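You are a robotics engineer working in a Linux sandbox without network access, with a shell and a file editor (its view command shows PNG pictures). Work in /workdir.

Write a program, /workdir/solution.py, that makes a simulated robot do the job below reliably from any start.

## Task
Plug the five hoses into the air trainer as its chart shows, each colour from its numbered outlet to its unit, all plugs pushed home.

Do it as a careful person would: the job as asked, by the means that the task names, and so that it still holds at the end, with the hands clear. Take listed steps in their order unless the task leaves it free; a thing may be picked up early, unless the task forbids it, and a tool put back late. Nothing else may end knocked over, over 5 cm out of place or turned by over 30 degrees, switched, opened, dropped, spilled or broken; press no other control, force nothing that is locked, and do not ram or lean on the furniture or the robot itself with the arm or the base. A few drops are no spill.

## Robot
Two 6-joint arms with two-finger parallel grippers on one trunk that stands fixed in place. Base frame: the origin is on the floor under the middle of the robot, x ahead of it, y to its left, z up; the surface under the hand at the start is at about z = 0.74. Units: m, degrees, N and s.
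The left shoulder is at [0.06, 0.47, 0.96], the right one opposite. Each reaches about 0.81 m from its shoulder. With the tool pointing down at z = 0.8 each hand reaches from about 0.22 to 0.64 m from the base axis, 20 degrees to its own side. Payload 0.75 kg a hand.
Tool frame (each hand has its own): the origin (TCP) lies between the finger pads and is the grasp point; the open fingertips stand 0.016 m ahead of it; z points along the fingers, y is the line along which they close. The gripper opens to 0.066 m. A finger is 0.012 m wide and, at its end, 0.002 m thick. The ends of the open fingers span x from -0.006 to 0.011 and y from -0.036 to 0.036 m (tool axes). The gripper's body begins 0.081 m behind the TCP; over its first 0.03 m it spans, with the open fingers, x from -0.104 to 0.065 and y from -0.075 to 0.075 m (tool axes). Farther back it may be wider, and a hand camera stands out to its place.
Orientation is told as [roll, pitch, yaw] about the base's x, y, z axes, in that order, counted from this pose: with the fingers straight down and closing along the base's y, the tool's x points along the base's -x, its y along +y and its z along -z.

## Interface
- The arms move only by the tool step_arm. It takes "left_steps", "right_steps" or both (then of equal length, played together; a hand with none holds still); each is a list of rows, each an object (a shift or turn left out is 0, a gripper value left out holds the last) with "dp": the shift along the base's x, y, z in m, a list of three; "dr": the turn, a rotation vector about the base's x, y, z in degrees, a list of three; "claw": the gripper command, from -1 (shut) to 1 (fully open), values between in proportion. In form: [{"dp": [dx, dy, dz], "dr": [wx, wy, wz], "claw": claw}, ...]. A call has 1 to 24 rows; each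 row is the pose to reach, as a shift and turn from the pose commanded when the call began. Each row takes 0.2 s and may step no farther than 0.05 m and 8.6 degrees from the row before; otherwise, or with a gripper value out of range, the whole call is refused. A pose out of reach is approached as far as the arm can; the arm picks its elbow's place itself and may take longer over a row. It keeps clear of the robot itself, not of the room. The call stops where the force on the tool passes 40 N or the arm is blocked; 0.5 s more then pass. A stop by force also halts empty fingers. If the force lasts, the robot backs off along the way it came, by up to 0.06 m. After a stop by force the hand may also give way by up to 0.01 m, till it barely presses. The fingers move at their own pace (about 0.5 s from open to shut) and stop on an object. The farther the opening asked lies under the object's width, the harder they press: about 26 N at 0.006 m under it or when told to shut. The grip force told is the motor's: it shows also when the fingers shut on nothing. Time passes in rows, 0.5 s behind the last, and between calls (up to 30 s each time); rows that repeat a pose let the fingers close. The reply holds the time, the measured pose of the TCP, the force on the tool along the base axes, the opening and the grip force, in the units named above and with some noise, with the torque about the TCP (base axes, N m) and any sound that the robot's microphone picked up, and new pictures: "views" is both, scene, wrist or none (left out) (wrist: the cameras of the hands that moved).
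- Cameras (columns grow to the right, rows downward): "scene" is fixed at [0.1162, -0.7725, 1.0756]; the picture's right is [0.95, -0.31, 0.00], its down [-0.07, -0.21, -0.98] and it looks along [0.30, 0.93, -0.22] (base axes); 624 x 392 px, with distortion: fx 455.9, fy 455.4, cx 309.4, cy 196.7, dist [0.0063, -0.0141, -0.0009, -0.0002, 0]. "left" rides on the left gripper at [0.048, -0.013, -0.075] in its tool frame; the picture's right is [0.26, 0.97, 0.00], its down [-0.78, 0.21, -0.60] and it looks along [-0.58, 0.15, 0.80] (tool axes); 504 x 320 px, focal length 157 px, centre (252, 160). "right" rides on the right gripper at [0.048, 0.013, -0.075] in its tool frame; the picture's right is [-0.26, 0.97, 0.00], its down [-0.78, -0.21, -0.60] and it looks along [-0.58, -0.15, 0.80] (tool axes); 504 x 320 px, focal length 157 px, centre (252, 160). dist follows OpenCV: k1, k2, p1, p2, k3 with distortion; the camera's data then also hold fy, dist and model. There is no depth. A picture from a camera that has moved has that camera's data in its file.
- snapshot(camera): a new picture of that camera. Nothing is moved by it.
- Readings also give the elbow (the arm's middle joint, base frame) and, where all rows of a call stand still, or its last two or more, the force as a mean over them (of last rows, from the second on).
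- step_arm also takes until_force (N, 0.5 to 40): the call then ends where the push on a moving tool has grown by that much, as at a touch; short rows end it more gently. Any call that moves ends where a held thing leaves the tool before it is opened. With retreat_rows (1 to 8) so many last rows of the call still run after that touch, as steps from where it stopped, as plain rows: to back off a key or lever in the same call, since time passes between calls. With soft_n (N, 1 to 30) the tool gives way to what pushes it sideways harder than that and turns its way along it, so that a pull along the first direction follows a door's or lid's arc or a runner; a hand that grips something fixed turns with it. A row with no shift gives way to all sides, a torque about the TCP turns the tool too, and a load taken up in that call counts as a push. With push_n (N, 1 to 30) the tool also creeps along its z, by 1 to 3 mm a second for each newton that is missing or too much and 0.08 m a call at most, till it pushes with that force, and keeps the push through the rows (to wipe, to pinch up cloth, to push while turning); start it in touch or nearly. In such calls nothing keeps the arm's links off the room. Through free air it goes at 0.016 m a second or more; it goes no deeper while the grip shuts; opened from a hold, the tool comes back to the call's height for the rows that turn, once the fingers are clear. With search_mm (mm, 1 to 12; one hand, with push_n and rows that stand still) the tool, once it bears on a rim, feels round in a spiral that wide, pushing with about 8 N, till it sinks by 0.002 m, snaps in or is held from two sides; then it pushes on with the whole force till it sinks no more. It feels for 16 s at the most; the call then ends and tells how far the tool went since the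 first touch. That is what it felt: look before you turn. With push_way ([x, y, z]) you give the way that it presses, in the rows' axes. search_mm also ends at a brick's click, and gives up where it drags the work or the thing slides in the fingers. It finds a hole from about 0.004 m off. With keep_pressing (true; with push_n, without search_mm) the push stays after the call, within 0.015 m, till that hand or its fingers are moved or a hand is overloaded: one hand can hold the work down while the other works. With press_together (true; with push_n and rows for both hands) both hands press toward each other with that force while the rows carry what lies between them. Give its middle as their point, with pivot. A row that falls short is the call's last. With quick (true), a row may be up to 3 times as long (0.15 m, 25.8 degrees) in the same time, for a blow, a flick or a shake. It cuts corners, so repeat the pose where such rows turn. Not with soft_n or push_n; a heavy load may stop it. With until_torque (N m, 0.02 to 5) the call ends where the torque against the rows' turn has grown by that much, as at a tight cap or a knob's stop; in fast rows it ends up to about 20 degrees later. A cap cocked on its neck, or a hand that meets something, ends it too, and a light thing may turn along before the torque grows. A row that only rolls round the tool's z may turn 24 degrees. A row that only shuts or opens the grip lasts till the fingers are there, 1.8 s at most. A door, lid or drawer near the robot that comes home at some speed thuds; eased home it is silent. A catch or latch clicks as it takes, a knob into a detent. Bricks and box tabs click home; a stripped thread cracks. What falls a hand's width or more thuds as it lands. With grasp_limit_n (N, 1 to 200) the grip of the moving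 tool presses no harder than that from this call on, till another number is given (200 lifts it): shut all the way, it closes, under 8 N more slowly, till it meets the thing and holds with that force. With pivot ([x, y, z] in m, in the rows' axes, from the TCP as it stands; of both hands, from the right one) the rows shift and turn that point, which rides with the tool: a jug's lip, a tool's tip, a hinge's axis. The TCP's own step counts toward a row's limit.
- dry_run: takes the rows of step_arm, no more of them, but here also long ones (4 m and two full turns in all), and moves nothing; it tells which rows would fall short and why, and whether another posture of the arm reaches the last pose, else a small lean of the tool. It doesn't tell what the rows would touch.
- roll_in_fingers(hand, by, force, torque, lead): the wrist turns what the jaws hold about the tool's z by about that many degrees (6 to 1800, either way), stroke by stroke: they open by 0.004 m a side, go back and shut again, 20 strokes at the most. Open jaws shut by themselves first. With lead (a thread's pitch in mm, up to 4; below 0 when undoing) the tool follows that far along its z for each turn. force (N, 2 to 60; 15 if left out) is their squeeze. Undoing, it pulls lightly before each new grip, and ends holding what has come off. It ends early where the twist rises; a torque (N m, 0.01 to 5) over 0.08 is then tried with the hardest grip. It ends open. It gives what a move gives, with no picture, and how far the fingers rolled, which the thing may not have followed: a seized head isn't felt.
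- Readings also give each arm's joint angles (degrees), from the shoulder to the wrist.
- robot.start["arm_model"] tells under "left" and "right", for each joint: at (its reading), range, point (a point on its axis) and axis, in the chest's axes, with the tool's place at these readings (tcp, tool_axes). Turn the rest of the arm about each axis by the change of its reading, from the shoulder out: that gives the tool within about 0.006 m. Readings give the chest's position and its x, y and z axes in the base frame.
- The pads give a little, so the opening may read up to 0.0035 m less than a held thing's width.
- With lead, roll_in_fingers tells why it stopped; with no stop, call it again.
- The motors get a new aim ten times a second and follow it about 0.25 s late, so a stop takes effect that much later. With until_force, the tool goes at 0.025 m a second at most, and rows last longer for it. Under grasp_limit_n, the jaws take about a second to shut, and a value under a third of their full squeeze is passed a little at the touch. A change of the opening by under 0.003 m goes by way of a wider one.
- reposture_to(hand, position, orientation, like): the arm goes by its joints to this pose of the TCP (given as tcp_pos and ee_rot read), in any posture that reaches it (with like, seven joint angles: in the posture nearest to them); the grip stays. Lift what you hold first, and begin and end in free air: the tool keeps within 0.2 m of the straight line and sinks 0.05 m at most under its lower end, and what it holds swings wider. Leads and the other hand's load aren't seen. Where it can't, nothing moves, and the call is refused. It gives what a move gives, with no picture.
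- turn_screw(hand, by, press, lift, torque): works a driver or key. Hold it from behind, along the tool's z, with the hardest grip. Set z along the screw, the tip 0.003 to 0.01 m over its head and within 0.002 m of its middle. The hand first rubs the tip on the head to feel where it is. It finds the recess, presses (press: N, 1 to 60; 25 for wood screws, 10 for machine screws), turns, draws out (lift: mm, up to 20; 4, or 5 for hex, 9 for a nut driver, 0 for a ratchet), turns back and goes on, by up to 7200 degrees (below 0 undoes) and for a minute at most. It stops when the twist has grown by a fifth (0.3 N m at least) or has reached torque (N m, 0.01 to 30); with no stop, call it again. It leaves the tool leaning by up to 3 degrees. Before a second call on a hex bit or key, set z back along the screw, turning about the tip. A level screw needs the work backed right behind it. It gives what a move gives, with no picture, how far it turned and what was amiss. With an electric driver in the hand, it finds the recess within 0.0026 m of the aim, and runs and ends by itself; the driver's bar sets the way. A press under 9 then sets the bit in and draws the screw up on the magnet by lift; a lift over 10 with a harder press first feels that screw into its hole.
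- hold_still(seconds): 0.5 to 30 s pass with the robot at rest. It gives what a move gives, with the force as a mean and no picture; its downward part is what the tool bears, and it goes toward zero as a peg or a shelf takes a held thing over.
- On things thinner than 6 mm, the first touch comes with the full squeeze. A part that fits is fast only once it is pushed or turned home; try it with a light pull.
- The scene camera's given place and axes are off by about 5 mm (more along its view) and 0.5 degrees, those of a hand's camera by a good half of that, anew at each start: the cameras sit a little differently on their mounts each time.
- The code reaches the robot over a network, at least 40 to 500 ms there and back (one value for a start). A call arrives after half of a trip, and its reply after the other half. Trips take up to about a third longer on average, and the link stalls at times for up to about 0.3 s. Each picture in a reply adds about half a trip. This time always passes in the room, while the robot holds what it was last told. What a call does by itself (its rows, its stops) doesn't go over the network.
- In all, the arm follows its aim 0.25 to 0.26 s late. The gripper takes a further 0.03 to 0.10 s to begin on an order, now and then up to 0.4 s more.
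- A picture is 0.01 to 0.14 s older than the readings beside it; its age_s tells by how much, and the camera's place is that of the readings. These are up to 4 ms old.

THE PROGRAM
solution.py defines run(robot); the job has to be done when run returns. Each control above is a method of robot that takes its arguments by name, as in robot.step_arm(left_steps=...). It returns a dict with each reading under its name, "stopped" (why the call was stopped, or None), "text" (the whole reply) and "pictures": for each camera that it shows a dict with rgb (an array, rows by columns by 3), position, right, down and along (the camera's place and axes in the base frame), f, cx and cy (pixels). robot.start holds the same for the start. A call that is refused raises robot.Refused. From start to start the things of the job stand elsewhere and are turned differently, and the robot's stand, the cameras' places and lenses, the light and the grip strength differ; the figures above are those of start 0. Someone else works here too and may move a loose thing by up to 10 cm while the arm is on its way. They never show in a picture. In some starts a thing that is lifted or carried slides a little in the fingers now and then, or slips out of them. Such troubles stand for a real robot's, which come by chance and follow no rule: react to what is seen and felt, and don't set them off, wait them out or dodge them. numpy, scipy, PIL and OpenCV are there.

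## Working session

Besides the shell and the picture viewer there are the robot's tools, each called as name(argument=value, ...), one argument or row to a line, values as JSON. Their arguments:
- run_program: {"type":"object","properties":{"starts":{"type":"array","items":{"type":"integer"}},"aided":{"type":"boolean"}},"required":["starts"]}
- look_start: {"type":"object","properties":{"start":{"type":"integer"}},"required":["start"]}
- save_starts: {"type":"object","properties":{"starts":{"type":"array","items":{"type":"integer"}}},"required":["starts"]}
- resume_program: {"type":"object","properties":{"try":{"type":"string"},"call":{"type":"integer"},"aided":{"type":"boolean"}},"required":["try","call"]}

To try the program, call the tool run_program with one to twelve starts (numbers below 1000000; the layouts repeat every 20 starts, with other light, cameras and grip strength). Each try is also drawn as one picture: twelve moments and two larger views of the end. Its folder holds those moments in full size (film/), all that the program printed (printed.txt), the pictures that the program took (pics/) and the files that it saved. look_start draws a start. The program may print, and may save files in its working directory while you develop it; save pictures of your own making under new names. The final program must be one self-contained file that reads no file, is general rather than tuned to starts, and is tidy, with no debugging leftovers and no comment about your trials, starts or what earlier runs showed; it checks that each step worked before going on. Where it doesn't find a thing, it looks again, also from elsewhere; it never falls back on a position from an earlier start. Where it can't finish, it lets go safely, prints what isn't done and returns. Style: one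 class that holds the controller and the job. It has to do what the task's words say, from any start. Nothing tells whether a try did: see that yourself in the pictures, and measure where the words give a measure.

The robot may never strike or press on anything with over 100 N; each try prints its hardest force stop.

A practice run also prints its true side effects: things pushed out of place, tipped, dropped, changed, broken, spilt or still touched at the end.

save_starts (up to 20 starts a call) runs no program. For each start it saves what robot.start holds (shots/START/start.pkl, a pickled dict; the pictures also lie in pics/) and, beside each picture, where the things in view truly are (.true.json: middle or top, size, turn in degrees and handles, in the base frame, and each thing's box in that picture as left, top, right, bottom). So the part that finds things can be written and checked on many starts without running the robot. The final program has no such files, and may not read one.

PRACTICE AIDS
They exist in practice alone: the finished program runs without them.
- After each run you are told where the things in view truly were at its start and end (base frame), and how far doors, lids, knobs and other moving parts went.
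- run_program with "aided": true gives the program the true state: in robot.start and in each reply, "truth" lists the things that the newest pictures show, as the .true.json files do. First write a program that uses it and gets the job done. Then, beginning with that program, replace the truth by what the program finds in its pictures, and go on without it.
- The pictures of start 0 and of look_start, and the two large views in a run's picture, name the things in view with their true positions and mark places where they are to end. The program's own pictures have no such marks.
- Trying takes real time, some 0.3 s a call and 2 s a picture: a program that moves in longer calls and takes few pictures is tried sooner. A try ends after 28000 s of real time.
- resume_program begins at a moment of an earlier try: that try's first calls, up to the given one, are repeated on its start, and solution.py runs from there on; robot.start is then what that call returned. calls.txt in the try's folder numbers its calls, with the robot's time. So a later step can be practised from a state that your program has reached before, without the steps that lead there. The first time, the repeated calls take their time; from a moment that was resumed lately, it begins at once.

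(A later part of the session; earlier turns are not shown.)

```bash
cd /workdir && md5sum solution.py final_v11.py && wc -l solution.py && ls
```

```text
9a8873a207ec562e819da935ad949019  solution.py
9a8873a207ec562e819da935ad949019  final_v11.py
1760 solution.py
__pycache__
all.sh
ba.py
base.py
build.sh
calls.py
ch1.py
cm.py
col.py
col2.py
col3.py
cov.py
cov2.py
cov3.py
cr1.py
cr2.py
cr3.py
db.py
db.sh
dbs.py
det1.py
det2.py
dev.py
devwrap.py
dv.sh
e1.py
e2.py
edit.py
endp.py
err.py
exp1.py
exp2.py
exp_view.py
final.py
final_v11.py
fing.py
fing2.py
fr.py
fu.py
gb.py
gs2.py
gstat.py
hb.py
hb2.py
hb3.py
hb4.py
hd.py
hold1.py
hold2.py
hold3.py
hold4.py
kin.py
lk.py
loc1.py
mkhold.py
ns.py
o2.py
ord.sh
ortho.py
par.sh
pic.py
pics
pl1.py
pl2.py
pl3.py
pl4.py
pp.py
push1.py
reach.py
rp.py
runs
sb.py
sc1.py
seat1.py
seat2.py
seats.py
sfm.py
sh1.py
shots
showheld.py
sm.sh
solution.py
sp.py
src
src_v1
src_v10
src_v11
src_v2
src_v3
src_v4
src_v5
src_v6
src_v7
src_v8
src_v9
st1.py
start0
stiff.py
stops.py
story.py
t1.py
t2.py
t64.py
t65.py
t66.py
t67.py
t68.py
t69.py
tg.py
tg2.py
tg3.py
th.py
th2.py
tmp
tone.py
tone2.py
top.py
tr1.py
tr2.py
twin.py
util.py
wo.py
ws.py
yb.py
zm.py
```

run_program(
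  starts=[210,211,212,213,214,215,216,217,218,219],
  aided=false,
)

```text
start 210: the program ran to its end; ended at 1280 s after 638 calls; force stops 0; side effects: none; picture: runs/029_start210/film.png
truly, at the start (base frame, m): green trainer hose middle [0.366, 0.281, 0.744]; green hose plug middle [0.462, 0.343, 0.747], turned -90.0 degrees; green hose plug middle [0.458, 0.289, 0.747], turned -92.0 degrees; yellow trainer hose middle [0.272, -0.001, 0.746]; yellow hose plug middle [0.382, 0.02, 0.748], turned 136.0 degrees; yellow hose plug middle [0.351, 0.041, 0.747], turned 126.0 degrees; red trainer hose middle [0.261, 0.269, 0.744]; red hose plug middle [0.335, 0.352, 0.747], turned -75.0 degrees; red hose plug middle [0.324, 0.33, 0.747], turned -57.0 degrees; blue trainer hose middle [0.302, 0.067, 0.747]; blue hose plug middle [0.339, 0.174, 0.748], turned -52.0 degrees; blue hose plug middle [0.367, 0.132, 0.748], turned -52.0 degrees; black trainer hose middle [0.326, -0.088, 0.744]; black hose plug middle [0.432, -0.05, 0.747], turned -106.0 degrees; black hose plug middle [0.417, -0.102, 0.747], turned -106.0 degrees; caddy end piece middle [0.435, 0.563, 0.83], turned -90.0 degrees
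truly, at the end (base frame, m): green trainer hose middle [0.404, 0.277, 0.78]; green hose plug middle [0.49, 0.4, 0.788], turned -89.0 degrees; green hose plug middle [0.49, 0.17, 0.788], turned -92.0 degrees; yellow trainer hose middle [0.4, 0.053, 0.772]; yellow hose plug middle [0.49, -0.055, 0.788], turned 89.0 degrees; yellow hose plug middle [0.49, 0.133, 0.788], turned 91.0 degrees; red trainer hose middle [0.403, 0.203, 0.781]; red hose plug middle [0.49, 0.325, 0.788], turned -89.0 degrees; red hose plug middle [0.49, 0.098, 0.788], turned -92.0 degrees; blue trainer hose middle [0.399, 0.146, 0.77]; blue hose plug middle [0.49, 0.25, 0.788], turned -89.0 degrees; blue hose plug middle [0.49, 0.062, 0.788], turned -92.0 degrees; black trainer hose middle [0.396, -0.071, 0.771]; black hose plug middle [0.49, 0.025, 0.788], turned -90.0 degrees; black hose plug middle [0.49, -0.135, 0.788], turned -91.0 degrees; caddy end piece middle [0.435, 0.563, 0.83], turned -90.0 degrees
All ten plugs are home.

start 211: the program ran to its end; ended at 1305 s after 665 calls; force stops 0; side effects: none; picture: runs/029_start211/film.png
truly, at the start (base frame, m): green trainer hose middle [0.336, 0.104, 0.75]; green hose plug middle [0.446, 0.126, 0.748], turned 132.0 degrees; green hose plug middle [0.418, 0.092, 0.747], turned 96.0 degrees; yellow trainer hose middle [0.301, -0.102, 0.744]; yellow hose plug middle [0.405, -0.056, 0.747], turned -102.0 degrees; yellow hose plug middle [0.394, -0.109, 0.747], turned -102.0 degrees; red trainer hose middle [0.298, 0.219, 0.744]; red hose plug middle [0.385, 0.291, 0.747], turned -85.0 degrees; red hose plug middle [0.385, 0.244, 0.747], turned -80.0 degrees; blue trainer hose middle [0.258, 0.025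, 0.744]; blue hose plug middle [0.364, 0.065, 0.747], turned -104.0 degrees; blue hose plug middle [0.351, 0.013, 0.747], turned -104.0 degrees; black trainer hose middle [0.376, -0.304, 0.744]; black hose plug middle [0.428, -0.204, 0.747], turned -63.0 degrees; black hose plug middle [0.453, -0.252, 0.747], turned -63.0 degrees; caddy end piece middle [0.435, 0.413, 0.83], turned -90.0 degrees
truly, at the end (base frame, m): green trainer hose middle [0.405, 0.142, 0.78]; green hose plug middle [0.49, 0.02, 0.788], turned 88.0 degrees; green hose plug middle [0.49, 0.25, 0.788], turned 91.0 degrees; yellow trainer hose middle [0.397, -0.124, 0.774]; yellow hose plug middle [0.49, -0.017, 0.788], turned -89.0 degrees; yellow hose plug middle [0.49, -0.205, 0.788], turned -91.0 degrees; red trainer hose middle [0.403, 0.052, 0.788]; red hose plug middle [0.49, 0.175, 0.788], turned -89.0 degrees; red hose plug middle [0.49, -0.053, 0.788], turned -91.0 degrees; blue trainer hose middle [0.397, -0.007, 0.777]; blue hose plug middle [0.49, 0.099, 0.788], turned -88.0 degrees; blue hose plug middle [0.49, -0.089, 0.788], turned -91.0 degrees; black trainer hose middle [0.396, -0.221, 0.768]; black hose plug middle [0.49, -0.125, 0.788], turned -90.0 degrees; black hose plug middle [0.49, -0.285, 0.788], turned -91.0 degrees; caddy end piece middle [0.435, 0.413, 0.83], turned -90.0 degrees
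All ten plugs are home.

start 212: the program ran to its end; ended at 1195 s after 668 calls; force stops 0; side effects: none; picture: runs/029_start212/film.png
truly, at the start (base frame, m): green trainer hose middle [0.3, 0.153, 0.744]; green hose plug middle [0.384, 0.228, 0.747], turned -83.0 degrees; green hose plug middle [0.39, 0.175, 0.747], turned -83.0 degrees; yellow trainer hose middle [0.265, -0.058, 0.744]; yellow hose plug middle [0.365, -0.005, 0.747], turned -97.0 degrees; yellow hose plug middle [0.358, -0.058, 0.747], turned -97.0 degrees; red trainer hose middle [0.323, 0.275, 0.744]; red hose plug middle [0.423, 0.329, 0.747], turned -97.0 degrees; red hose plug middle [0.416, 0.275, 0.747], turned -97.0 degrees; blue trainer hose middle [0.323, 0.049, 0.744]; blue hose plug middle [0.421, 0.106, 0.747], turned -95.0 degrees; blue hose plug middle [0.416, 0.052, 0.747], turned -95.0 degrees; black trainer hose middle [0.35, -0.258, 0.744]; black hose plug middle [0.418, -0.167, 0.747], turned -72.0 degrees; black hose plug middle [0.434, -0.219, 0.747], turned -72.0 degrees; caddy end piece middle [0.435, 0.463, 0.83], turned -90.0 degrees
truly, at the end (base frame, m): green trainer hose middle [0.404, 0.177, 0.782]; green hose plug middle [0.49, 0.3, 0.788], turned -89.0 degrees; green hose plug middle [0.49, 0.07, 0.788], turned -92.0 degrees; yellow trainer hose middle [0.397, -0.074, 0.776]; yellow hose plug middle [0.49, 0.032, 0.788], turned -88.0 degrees; yellow hose plug middle [0.49, -0.154, 0.788], turned -92.0 degrees; red trainer hose middle [0.403, 0.103, 0.788]; red hose plug middle [0.49, 0.225, 0.788], turned -89.0 degrees; red hose plug middle [0.49, -0.002, 0.788], turned -92.0 degrees; blue trainer hose middle [0.397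, 0.043, 0.779]; blue hose plug middle [0.49, 0.15, 0.788], turned -89.0 degrees; blue hose plug middle [0.49, -0.039, 0.788], turned -91.0 degrees; black trainer hose middle [0.396, -0.171, 0.77]; black hose plug middle [0.49, -0.076, 0.788], turned -88.0 degrees; black hose plug middle [0.49, -0.234, 0.788], turned -92.0 degrees; caddy end piece middle [0.435, 0.463, 0.83], turned -90.0 degrees
All ten plugs are home.

start 213: the program ran to its end; ended at 1310 s after 650 calls; force stops 0; side effects: none; picture: runs/029_start213/film.png
truly, at the start (base frame, m): green trainer hose middle [0.343, 0.104, 0.744]; green hose plug middle [0.417, 0.189, 0.747], turned -77.0 degrees; green hose plug middle [0.43, 0.137, 0.747], turned -77.0 degrees; yellow trainer hose middle [0.347, -0.116, 0.747]; yellow hose plug middle [0.385, -0.006, 0.748], turned -54.0 degrees; yellow hose plug middle [0.431, -0.069, 0.748], turned -67.0 degrees; red trainer hose middle [0.365, 0.267, 0.744]; red hose plug middle [0.436, 0.355, 0.747], turned -75.0 degrees; red hose plug middle [0.451, 0.303, 0.747], turned -75.0 degrees; blue trainer hose middle [0.348, -0.003, 0.746]; blue hose plug middle [0.421, 0.086, 0.747], turned -73.0 degrees; blue hose plug middle [0.434, 0.03, 0.748], turned -75.0 degrees; black trainer hose middle [0.293, -0.225, 0.745]; black hose plug middle [0.399, -0.197, 0.748], turned -111.0 degrees; black hose plug middle [0.385, -0.235, 0.747], turned -104.0 degrees; caddy end piece middle [0.435, 0.463, 0.83], turned -90.0 degrees
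truly, at the end (base frame, m): green trainer hose middle [0.409, 0.177, 0.771]; green hose plug middle [0.49, 0.3, 0.788], turned -89.0 degrees; green hose plug middle [0.49, 0.069, 0.788], turned -91.0 degrees; yellow trainer hose middle [0.397, -0.073, 0.774]; yellow hose plug middle [0.489, 0.032, 0.788], turned -88.0 degrees; yellow hose plug middle [0.49, -0.154, 0.788], turned -92.0 degrees; red trainer hose middle [0.403, 0.102, 0.782]; red hose plug middle [0.49, 0.225, 0.788], turned -89.0 degrees; red hose plug middle [0.49, -0.003, 0.788], turned -91.0 degrees; blue trainer hose middle [0.4, 0.043, 0.768]; blue hose plug middle [0.49, 0.15, 0.788], turned -89.0 degrees; blue hose plug middle [0.49, -0.039, 0.788], turned -92.0 degrees; black trainer hose middle [0.397, -0.17, 0.767]; black hose plug middle [0.49, -0.075, 0.788], turned -90.0 degrees; black hose plug middle [0.49, -0.235, 0.788], turned -90.0 degrees; caddy end piece middle [0.435, 0.463, 0.83], turned -90.0 degrees
All ten plugs are home.

start 214: the program ran to its end; ended at 1366 s after 754 calls; force stops 0; side effects: none; picture: runs/029_start214/film.png
truly, at the start (base frame, m): green trainer hose middle [0.343, 0.122, 0.746]; green hose plug middle [0.417, 0.208, 0.748], turned -74.0 degrees; green hose plug middle [0.426, 0.159, 0.747], turned -74.0 degrees; yellow trainer hose middle [0.288, -0.071, 0.744]; yellow hose plug middle [0.381, -0.006, 0.747], turned -90.0 degrees; yellow hose plug middle [0.381, -0.06, 0.747], turned -90.0 degrees; red trainer hose middle [0.325, 0.294, 0.744]; red hose plug middle [0.437, 0.308, 0.747], turned -118.0 degrees; red hose plug middle [0.411, 0.26, 0.747], turned -118.0 degrees; blue trainer hose middle [0.308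, 0.041, 0.747]; blue hose plug middle [0.418, 0.065, 0.747], turned -111.0 degrees; blue hose plug middle [0.397, 0.024, 0.747], turned -108.0 degrees; black trainer hose middle [0.374, -0.2, 0.744]; black hose plug middle [0.427, -0.1, 0.747], turned -63.0 degrees; black hose plug middle [0.451, -0.148, 0.747], turned -63.0 degrees; caddy end piece middle [0.435, 0.463, 0.83], turned -90.0 degrees
truly, at the end (base frame, m): green trainer hose middle [0.405, 0.191, 0.792]; green hose plug middle [0.49, 0.069, 0.788], turned 89.0 degrees; green hose plug middle [0.49, 0.3, 0.788], turned 91.0 degrees; yellow trainer hose middle [0.397, -0.074, 0.775]; yellow hose plug middle [0.49, 0.033, 0.788], turned -88.0 degrees; yellow hose plug middle [0.49, -0.154, 0.788], turned -92.0 degrees; red trainer hose middle [0.403, 0.104, 0.791]; red hose plug middle [0.49, 0.225, 0.788], turned -90.0 degrees; red hose plug middle [0.49, -0.002, 0.788], turned -93.0 degrees; blue trainer hose middle [0.397, 0.043, 0.783]; blue hose plug middle [0.49, 0.15, 0.788], turned -89.0 degrees; blue hose plug middle [0.49, -0.038, 0.788], turned -92.0 degrees; black trainer hose middle [0.396, -0.172, 0.769]; black hose plug middle [0.49, -0.075, 0.788], turned -88.0 degrees; black hose plug middle [0.49, -0.235, 0.788], turned -91.0 degrees; caddy end piece middle [0.435, 0.463, 0.83], turned -90.0 degrees
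All ten plugs are home.

start 215: the program ran to its end; ended at 1267 s after 617 calls; force stops 0; side effects: none; picture: runs/029_start215/film.png
truly, at the start (base frame, m): green trainer hose middle [0.283, 0.193, 0.744]; green hose plug middle [0.367, 0.268, 0.747], turned -84.0 degrees; green hose plug middle [0.373, 0.214, 0.747], turned -84.0 degrees; yellow trainer hose middle [0.263, 0.021, 0.744]; yellow hose plug middle [0.373, 0.049, 0.747], turned -112.0 degrees; yellow hose plug middle [0.353, -0.002, 0.747], turned -112.0 degrees; red trainer hose middle [0.298, 0.313, 0.744]; red hose plug middle [0.386, 0.383, 0.747], turned -87.0 degrees; red hose plug middle [0.389, 0.329, 0.747], turned -87.0 degrees; blue trainer hose middle [0.325, 0.1, 0.747]; blue hose plug middle [0.411, 0.168, 0.748], turned -71.0 degrees; blue hose plug middle [0.428, 0.117, 0.747], turned -71.0 degrees; black trainer hose middle [0.332, -0.237, 0.744]; black hose plug middle [0.386, -0.139, 0.747], turned -64.0 degrees; black hose plug middle [0.41, -0.187, 0.747], turned -64.0 degrees; caddy end piece middle [0.435, 0.513, 0.83], turned -90.0 degrees
truly, at the end (base frame, m): green trainer hose middle [0.404, 0.228, 0.78]; green hose plug middle [0.49, 0.35, 0.788], turned -89.0 degrees; green hose plug middle [0.49, 0.12, 0.788], turned -92.0 degrees; yellow trainer hose middle [0.397, -0.024, 0.776]; yellow hose plug middle [0.49, 0.083, 0.788], turned -89.0 degrees; yellow hose plug middle [0.49, -0.104, 0.788], turned -92.0 degrees; red trainer hose middle [0.403, 0.153, 0.785]; red hose plug middle [0.49, 0.275, 0.788], turned -90.0 degrees; red hose plug middle [0.49, 0.048, 0.788], turned -92.0 degrees; blue trainer hose middle [0.394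, 0.102, 0.776]; blue hose plug middle [0.49, 0.2, 0.788], turned -89.0 degrees; blue hose plug middle [0.49, 0.012, 0.788], turned -91.0 degrees; black trainer hose middle [0.396, -0.12, 0.77]; black hose plug middle [0.49, -0.025, 0.788], turned -90.0 degrees; black hose plug middle [0.49, -0.184, 0.788], turned -92.0 degrees; caddy end piece middle [0.435, 0.513, 0.83], turned -90.0 degrees
All ten plugs are home.

start 216: the program ran to its end; ended at 1155 s after 612 calls; force stops 0; side effects: none; picture: runs/029_start216/film.png
truly, at the start (base frame, m): green trainer hose middle [0.404, 0.161, 0.744]; green hose plug middle [0.502, 0.217, 0.747], turned -95.0 degrees; green hose plug middle [0.497, 0.163, 0.747], turned -95.0 degrees; yellow trainer hose middle [0.331, -0.047, 0.744]; yellow hose plug middle [0.438, -0.011, 0.747], turned -107.0 degrees; yellow hose plug middle [0.423, -0.063, 0.747], turned -107.0 degrees; red trainer hose middle [0.37, 0.247, 0.744]; red hose plug middle [0.412, 0.352, 0.747], turned -58.0 degrees; red hose plug middle [0.441, 0.306, 0.747], turned -57.0 degrees; blue trainer hose middle [0.36, 0.048, 0.744]; blue hose plug middle [0.45, 0.116, 0.747], turned -88.0 degrees; blue hose plug middle [0.452, 0.062, 0.747], turned -88.0 degrees; black trainer hose middle [0.371, -0.154, 0.744]; black hose plug middle [0.484, -0.155, 0.747], turned -125.0 degrees; black hose plug middle [0.452, -0.199, 0.747], turned -125.0 degrees
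truly, at the end (base frame, m): green trainer hose middle [0.454, 0.177, 0.782]; green hose plug middle [0.54, 0.3, 0.788], turned -88.0 degrees; green hose plug middle [0.54, 0.069, 0.788], turned -91.0 degrees; yellow trainer hose middle [0.447, -0.074, 0.775]; yellow hose plug middle [0.54, 0.033, 0.788], turned -89.0 degrees; yellow hose plug middle [0.54, -0.155, 0.788], turned -91.0 degrees; red trainer hose middle [0.453, 0.103, 0.788]; red hose plug middle [0.54, 0.225, 0.788], turned -89.0 degrees; red hose plug middle [0.54, -0.002, 0.788], turned -92.0 degrees; blue trainer hose middle [0.447, 0.044, 0.781]; blue hose plug middle [0.54, 0.15, 0.788], turned -89.0 degrees; blue hose plug middle [0.54, -0.038, 0.788], turned -92.0 degrees; black trainer hose middle [0.446, -0.171, 0.769]; black hose plug middle [0.54, -0.075, 0.788], turned -89.0 degrees; black hose plug middle [0.54, -0.234, 0.788], turned -92.0 degrees; caddy end piece middle [0.485, 0.463, 0.83], turned -90.0 degrees
All ten plugs are home.

start 217: the program ran to its end; ended at 1172 s after 652 calls; force stops 0; side effects: none; picture: runs/029_start217/film.png
truly, at the start (base frame, m): green trainer hose middle [0.344, 0.161, 0.746]; green hose plug middle [0.432, 0.232, 0.747], turned -86.0 degrees; green hose plug middle [0.434, 0.179, 0.748], turned -86.0 degrees; yellow trainer hose middle [0.37, -0.061, 0.744]; yellow hose plug middle [0.443, 0.026, 0.747], turned -75.0 degrees; yellow hose plug middle [0.456, -0.026, 0.747], turned -75.0 degrees; red trainer hose middle [0.302, 0.358, 0.744]; red hose plug middle [0.41, 0.391, 0.747], turned -109.0 degrees; red hose plug middle [0.393, 0.339, 0.747], turned -109.0 degrees; blue trainer hose middle [0.294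, 0.065, 0.745]; blue hose plug middle [0.392, 0.111, 0.748], turned -102.0 degrees; blue hose plug middle [0.386, 0.077, 0.747], turned -90.0 degrees; black trainer hose middle [0.349, -0.179, 0.744]; black hose plug middle [0.437, -0.109, 0.747], turned -87.0 degrees; black hose plug middle [0.441, -0.163, 0.747], turned -87.0 degrees; caddy end piece middle [0.435, 0.513, 0.83], turned -90.0 degrees
truly, at the end (base frame, m): green trainer hose middle [0.406, 0.228, 0.771]; green hose plug middle [0.49, 0.349, 0.788], turned -88.0 degrees; green hose plug middle [0.49, 0.12, 0.788], turned -92.0 degrees; yellow trainer hose middle [0.399, -0.023, 0.769]; yellow hose plug middle [0.49, 0.083, 0.788], turned -89.0 degrees; yellow hose plug middle [0.49, -0.104, 0.788], turned -92.0 degrees; red trainer hose middle [0.403, 0.153, 0.783]; red hose plug middle [0.49, 0.275, 0.788], turned -89.0 degrees; red hose plug middle [0.49, 0.048, 0.788], turned -92.0 degrees; blue trainer hose middle [0.401, 0.096, 0.765]; blue hose plug middle [0.49, 0.2, 0.788], turned -89.0 degrees; blue hose plug middle [0.49, 0.012, 0.788], turned -92.0 degrees; black trainer hose middle [0.4, -0.123, 0.764]; black hose plug middle [0.49, -0.025, 0.788], turned -89.0 degrees; black hose plug middle [0.49, -0.185, 0.788], turned -91.0 degrees; caddy end piece middle [0.435, 0.513, 0.83], turned -90.0 degrees
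All ten plugs are home.

start 218: the program ran to its end; ended at 1332 s after 655 calls; force stops 0; side effects: none; picture: runs/029_start218/film.png
truly, at the start (base frame, m): green trainer hose middle [0.276, 0.105, 0.744]; green hose plug middle [0.352, 0.189, 0.747], turned -77.0 degrees; green hose plug middle [0.364, 0.136, 0.747], turned -77.0 degrees; yellow trainer hose middle [0.293, -0.07, 0.744]; yellow hose plug middle [0.393, -0.017, 0.747], turned -98.0 degrees; yellow hose plug middle [0.386, -0.071, 0.747], turned -98.0 degrees; red trainer hose middle [0.329, 0.222, 0.744]; red hose plug middle [0.425, 0.282, 0.747], turned -81.0 degrees; red hose plug middle [0.433, 0.228, 0.747], turned -81.0 degrees; blue trainer hose middle [0.334, 0.077, 0.744]; blue hose plug middle [0.434, 0.125, 0.747], turned -111.0 degrees; blue hose plug middle [0.414, 0.075, 0.747], turned -112.0 degrees; black trainer hose middle [0.328, -0.144, 0.744]; black hose plug middle [0.438, -0.117, 0.747], turned -112.0 degrees; black hose plug middle [0.418, -0.167, 0.747], turned -112.0 degrees; caddy end piece middle [0.435, 0.463, 0.83], turned -90.0 degrees
truly, at the end (base frame, m): green trainer hose middle [0.404, 0.178, 0.782]; green hose plug middle [0.49, 0.3, 0.788], turned -89.0 degrees; green hose plug middle [0.49, 0.07, 0.788], turned -93.0 degrees; yellow trainer hose middle [0.397, -0.074, 0.776]; yellow hose plug middle [0.49, 0.032, 0.788], turned -88.0 degrees; yellow hose plug middle [0.49, -0.155, 0.788], turned -91.0 degrees; red trainer hose middle [0.401, 0.107, 0.785]; red hose plug middle [0.49, 0.225, 0.788], turned -89.0 degrees; red hose plug middle [0.49, -0.003, 0.788], turned -91.0 degrees; blue trainer hose middle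 [0.401, 0.039, 0.78]; blue hose plug middle [0.49, 0.15, 0.788], turned -90.0 degrees; blue hose plug middle [0.49, -0.038, 0.788], turned -92.0 degrees; black trainer hose middle [0.396, -0.171, 0.77]; black hose plug middle [0.49, -0.075, 0.788], turned -90.0 degrees; black hose plug middle [0.49, -0.235, 0.788], turned -91.0 degrees; caddy end piece middle [0.435, 0.463, 0.83], turned -90.0 degrees
All ten plugs are home.

start 219: the program ran to its end; ended at 1233 s after 652 calls; force stops 0; side effects: none; picture: runs/029_start219/film.png
truly, at the start (base frame, m): green trainer hose middle [0.386, 0.234, 0.746]; green hose plug middle [0.487, 0.194, 0.747], turned -147.0 degrees; green hose plug middle [0.463, 0.191, 0.747], turned -129.0 degrees; yellow trainer hose middle [0.34, -0.05, 0.744]; yellow hose plug middle [0.437, 0.013, 0.747], turned -91.0 degrees; yellow hose plug middle [0.431, -0.043, 0.747], turned -93.0 degrees; red trainer hose middle [0.301, 0.198, 0.744]; red hose plug middle [0.354, 0.302, 0.747], turned -62.0 degrees; red hose plug middle [0.387, 0.239, 0.747], turned -70.0 degrees; blue trainer hose middle [0.35, 0.037, 0.744]; blue hose plug middle [0.443, 0.101, 0.747], turned -90.0 degrees; blue hose plug middle [0.443, 0.047, 0.747], turned -92.0 degrees; black trainer hose middle [0.389, -0.266, 0.744]; black hose plug middle [0.442, -0.166, 0.747], turned -63.0 degrees; black hose plug middle [0.466, -0.214, 0.747], turned -63.0 degrees; caddy end piece middle [0.485, 0.463, 0.83], turned -90.0 degrees
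truly, at the end (base frame, m): green trainer hose middle [0.454, 0.177, 0.784]; green hose plug middle [0.54, 0.3, 0.788], turned -89.0 degrees; green hose plug middle [0.54, 0.07, 0.788], turned -93.0 degrees; yellow trainer hose middle [0.447, -0.073, 0.775]; yellow hose plug middle [0.54, 0.033, 0.788], turned -90.0 degrees; yellow hose plug middle [0.54, -0.154, 0.788], turned -92.0 degrees; red trainer hose middle [0.453, 0.103, 0.79]; red hose plug middle [0.54, 0.225, 0.788], turned -90.0 degrees; red hose plug middle [0.54, -0.002, 0.788], turned -92.0 degrees; blue trainer hose middle [0.447, 0.043, 0.782]; blue hose plug middle [0.54, 0.15, 0.788], turned -89.0 degrees; blue hose plug middle [0.54, -0.039, 0.788], turned -91.0 degrees; black trainer hose middle [0.447, -0.17, 0.767]; black hose plug middle [0.54, -0.075, 0.788], turned -90.0 degrees; black hose plug middle [0.54, -0.235, 0.788], turned -91.0 degrees; caddy end piece middle [0.485, 0.463, 0.83], turned -90.0 degrees
All ten plugs are home.
```

```bash
cd /workdir && cat seats.py && python seats.py 029_start213 029_start210 && ls tmp/m.png
```

```text
"seats.py RUN_start... : the last ten close views (one per socket), cropped"
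import sys,glob,cv2,numpy as np,re
rows=[]
for n in sys.argv[1:]:
    F=sorted(glob.glob('runs/%s/pics/*.png'%n),key=lambda f:int(re.findall(r'(\d+)_\w+.png',f)[0]))[-10:]
    rows.append(np.hstack([cv2.imread(f)[::-1,::-1][110:230,195:325] if 'left' in f else cv2.imread(f)[::-1,::-1][110:230,180:310] for f in F]))
    rows[-1]=cv2.putText(np.ascontiguousarray(rows[-1]),n[-3:],(2,14),0,.5,(255,0,255),1)
cv2.imwrite('tmp/m.png',np.vstack(rows))
tmp/m.png
```

View /workdir/runs/029_start213/film.png

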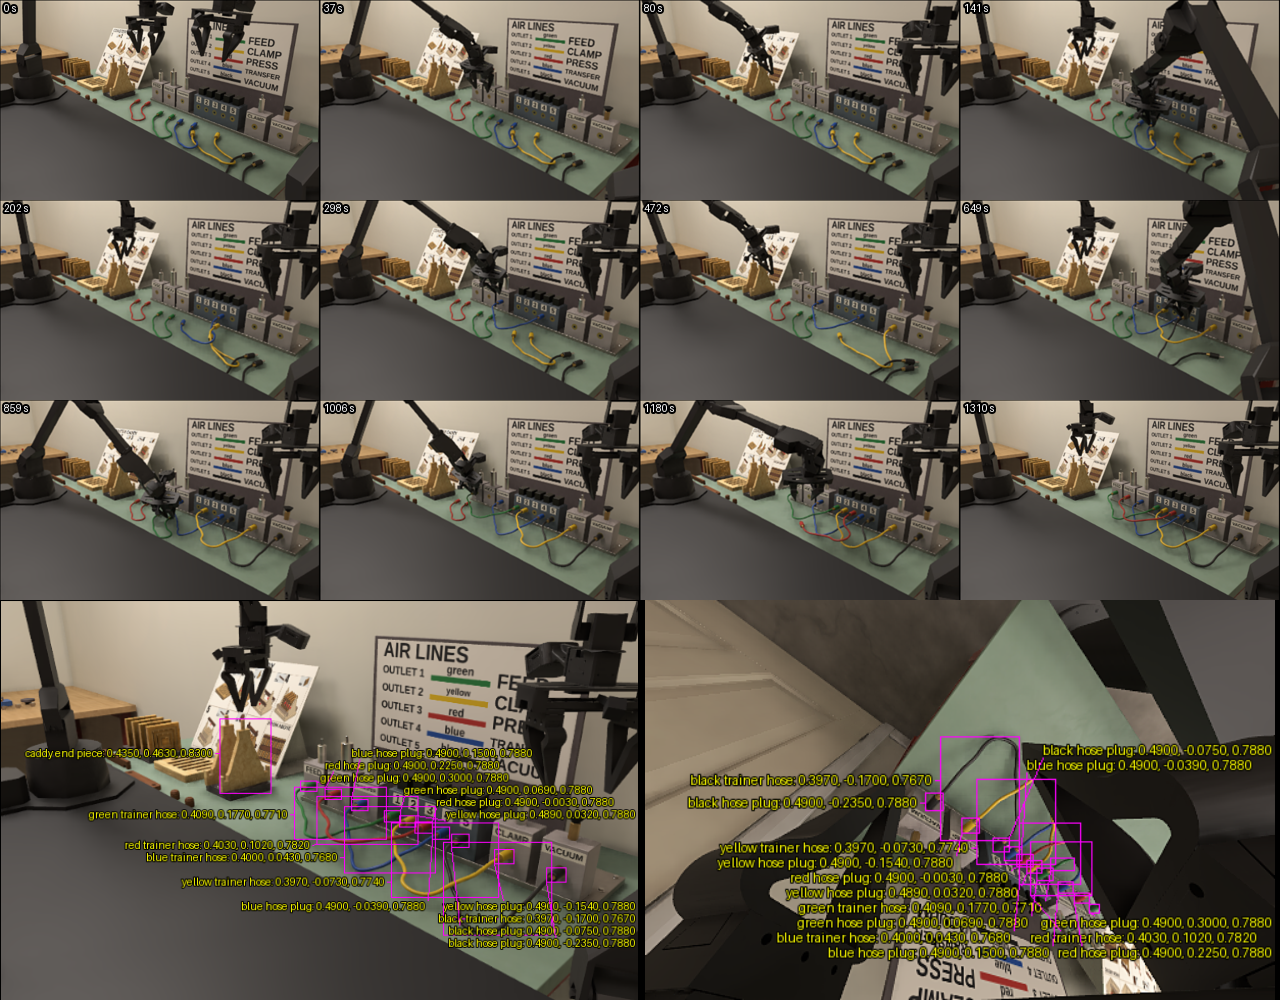

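```bash
cd /workdir && python seats.py 029_start210 029_start211 029_start212 029_start213 029_start214 029_start215 029_start216 029_start217 029_start218 029_start219 && ls runs/029_start213 && cat runs/029_start213/printed.txt | tail -5 && grep -il -E "thud|left the tool|slip" runs/029_start21*/calls.txt runs/028_start20*/calls.txt; head -5 runs/029_start213/calls.txt
```

```text
calls.txt
film
film.png
pics
printed.txt
solution.py
All ten plugs are home.
1 3.9 s step_arm
2 4.1 s snapshot
3 5.8 s step_arm
4 6.1 s snapshot
5 11.1 s step_arm
```

View /workdir/tmp/m.png

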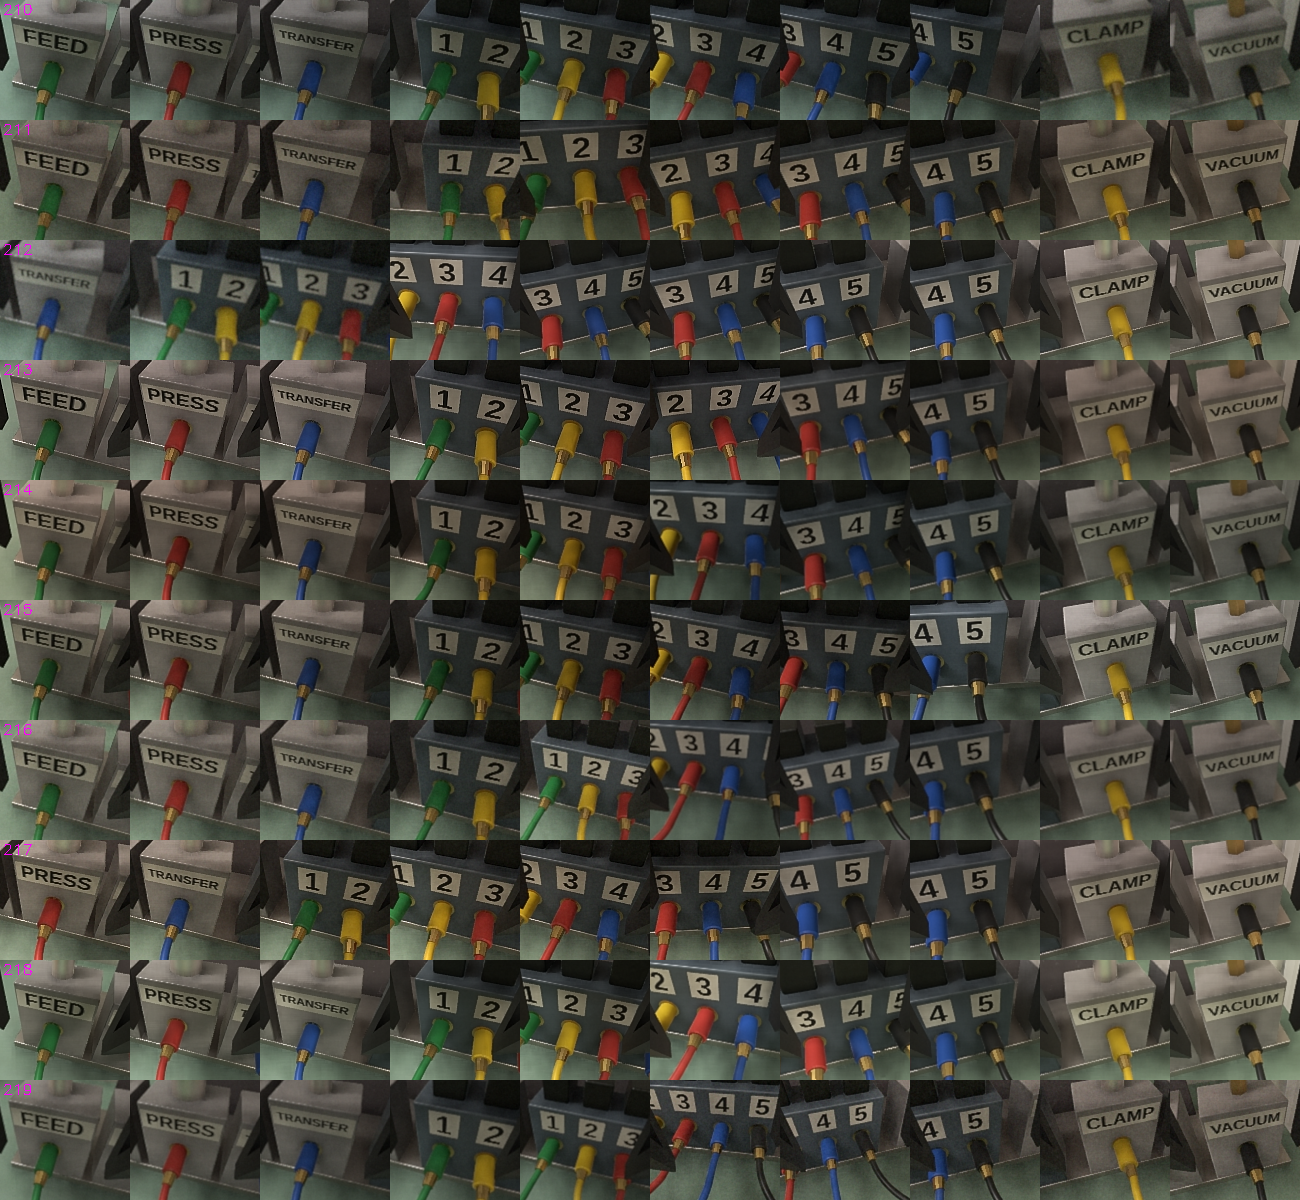

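```bash
cd /workdir && md5sum solution.py runs/029_start219/solution.py runs/028_start200/solution.py && grep -n -E "^(import|from|class|def) " solution.py && echo '--- file io / debug / truth' && grep -n -i -E "open\(|imread|imwrite|np\.load|np\.save|pickle|truth|self\.log|debug|todo|trial|earlier run|start [0-9]" solution.py; echo '--- prints'; grep -n "print(" solution.py; sed -n 1,60p solution.py; grep -n -A32 "def read_chart" solution.py
```

```text
9a8873a207ec562e819da935ad949019  solution.py
9a8873a207ec562e819da935ad949019  runs/029_start219/solution.py
9a8873a207ec562e819da935ad949019  runs/028_start200/solution.py
8:from collections import Counter, defaultdict
9:from contextlib import suppress
10:from itertools import combinations, permutations, product
11:from types import SimpleNamespace as Record
13:import cv2
14:import numpy as np
15:from scipy import ndimage
16:from scipy.optimize import linear_sum_assignment
17:from scipy.spatial.transform import Rotation
20:class HosePlugger:
1759:def run(robot):
--- file io / debug / truth
--- prints
1750:            print(f"Not done: no hose is plugged in, because {trouble}.")
1756:        print(f"Not done: not home at both ends: {', '.join(undone)}." if undone else "All ten plugs are home.")
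"""Plug five hoses into the air trainer as its chart shows.

All planning is done in the trainer's frame: the origin lies on the table under
the middle outlet, x points into the sockets, y to the left and z up (metres).
Each hand camera locates itself against the trainer's printed features, which
corrects the arm's own, rather rough, pose readings.
"""
from collections import Counter, defaultdict
from contextlib import suppress
from itertools import combinations, permutations, product
from types import SimpleNamespace as Record

import cv2
import numpy as np
from scipy import ndimage
from scipy.optimize import linear_sum_assignment
from scipy.spatial.transform import Rotation


class HosePlugger:
    """The controller and the job."""

    HANDS = ("left", "right")

    # The trainer. Sockets are listed from left to right.
    SOCKET_Y = np.array([302.9, 227.9, 152.95, 72, 36, 0, -36, -72, -152, -232]) / 1000
    SOCKET_Z = 0.048
    OUTLETS = (3, 4, 5, 6, 7)
    UNITS = (0, 1, 2, 8, 9)
    CHART_X = 0.1163
    CHART_ROWS_Z = 0.2822 - 0.03518 * np.arange(5)

    # A plug as cylinders (from, to, radius) along its x: hose end, ferrule, body and pin.
    PLUG = np.array([[-25, -22, 3.2], [-22, -12, 4.6], [-12, 12, 7.5], [12, 26, 2.7]]) / 1000
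    TIP = np.array([0.026, 0.0, 0.0])
    PIN_LENGTH = 0.014
    REST_Z = 0.0075
    TAIL = np.array([-0.022, 0.0, 0.0])

    # A hose's length, the step in which it is traced, and how far apart its ends stay if one is let go.
    HOSE_LENGTH = 0.345
    HOSE_STEP = 0.0075
    SLACK_SPAN = 0.19

    # The space over the table as a grid of cells, and the x and y at which the table ends.
    CORNER = np.array([-0.3, -0.36, 0.0015])
    CELL = 0.003
    CELLS = (100, 266, 30)
    TABLE_EDGE = -0.3

    # Middle and half range of log(red / green), log(blue / green) and log(brightness), all counted from the
    # table's colour in the same picture, and how fast the second grows with the third as a material pales.
    MATERIALS = {
        "red": ((1.0, 0.0, -0.6), (0.55, 0.25, 1.6), 0),
        "green": ((-0.55, -0.38, -0.5), (0.45, 0.36, 1.7), 0),
        "blue": ((-0.28, 0.66, -0.5), (0.25, 0.38, 1.6), 0),
        "yellow": ((0.26, -1.1, -0.1), (0.22, 0.58, 1.6), 0.37),
        "black": ((0.14, 0.06, -1.1), (0.1, 0.17, 0.95), 0),
        "brass": ((0.27, -0.33, 0.0), (0.17, 0.3, 1.3), 0.2),
        "steel": ((0.14, 0.03, 0.1), (0.09, 0.17, 0.75), 0),
682:    def read_chart(self, views):
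683-        """Each colour's two sockets from left to right; None if the chart isn't read for sure."""
684-        labels = [self.word_shape(self.flatten(views, 0, self.SOCKET_Y[unit], 0.078, 0.058, 0.014))
685-                  for unit in self.UNITS]
686-        words, bars = [], []
687-        for z in self.CHART_ROWS_Z:
688-            words.append(self.word_shape(self.flatten(views, self.CHART_X, -0.097, z + 0.0045, 0.142, 0.033)))
689-            bar = self.flatten(views, self.CHART_X, 0.04, z, 0.04, 0.03) + 3
690-            red, green, blue = np.log(np.median(bar[14:17], (0, 1)) / np.percentile(bar, 90, (0, 1)))
691-            bars.append(np.array([red - green, blue - green]) + self.MATERIALS["steel"][0][:2])
692-        hoses = np.array([self.MATERIALS[colour][0][:2] for colour in self.COLOURS])
693-        colours = np.linalg.norm(np.array(bars)[:, None] - hoses, axis=2).argmin(1)
694-        alike = np.array(words) @ np.array(labels).T
695-        units = linear_sum_assignment(alike, maximize=True)[1]
696-        if len(set(colours)) < 5 or np.sum((units == alike.argmax(1)) & (alike.max(1) > 0.45)) < 4:
697-            return None
698-        return {self.COLOURS[colour]: sorted((outlet, self.UNITS[unit]))
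699-                for colour, outlet, unit in zip(colours, self.OUTLETS, units)}
700-
701-    def get_ready(self):
702-        """Calibrate both cameras, find the trainer and read its chart."""
703-        for arm in self.arms:
704-            self.check_camera(arm)
705-        self.find_trainer(self.arms[0])
706-        for shift in ([0, 0, 0], [-0.025, 0.01, 0.01], [0.01, -0.01, 0.02]):
707-            views = [view for arm in self.arms for view in self.study_trainer(arm, shift)]
708-            self.chart = len(views) > 7 and self.read_chart(views)
709-            if self.chart:
710-                return
711-        raise RuntimeError("the chart couldn't be read")
712-
713-    # ------------------------------------------------------------ finding plugs
714-
```

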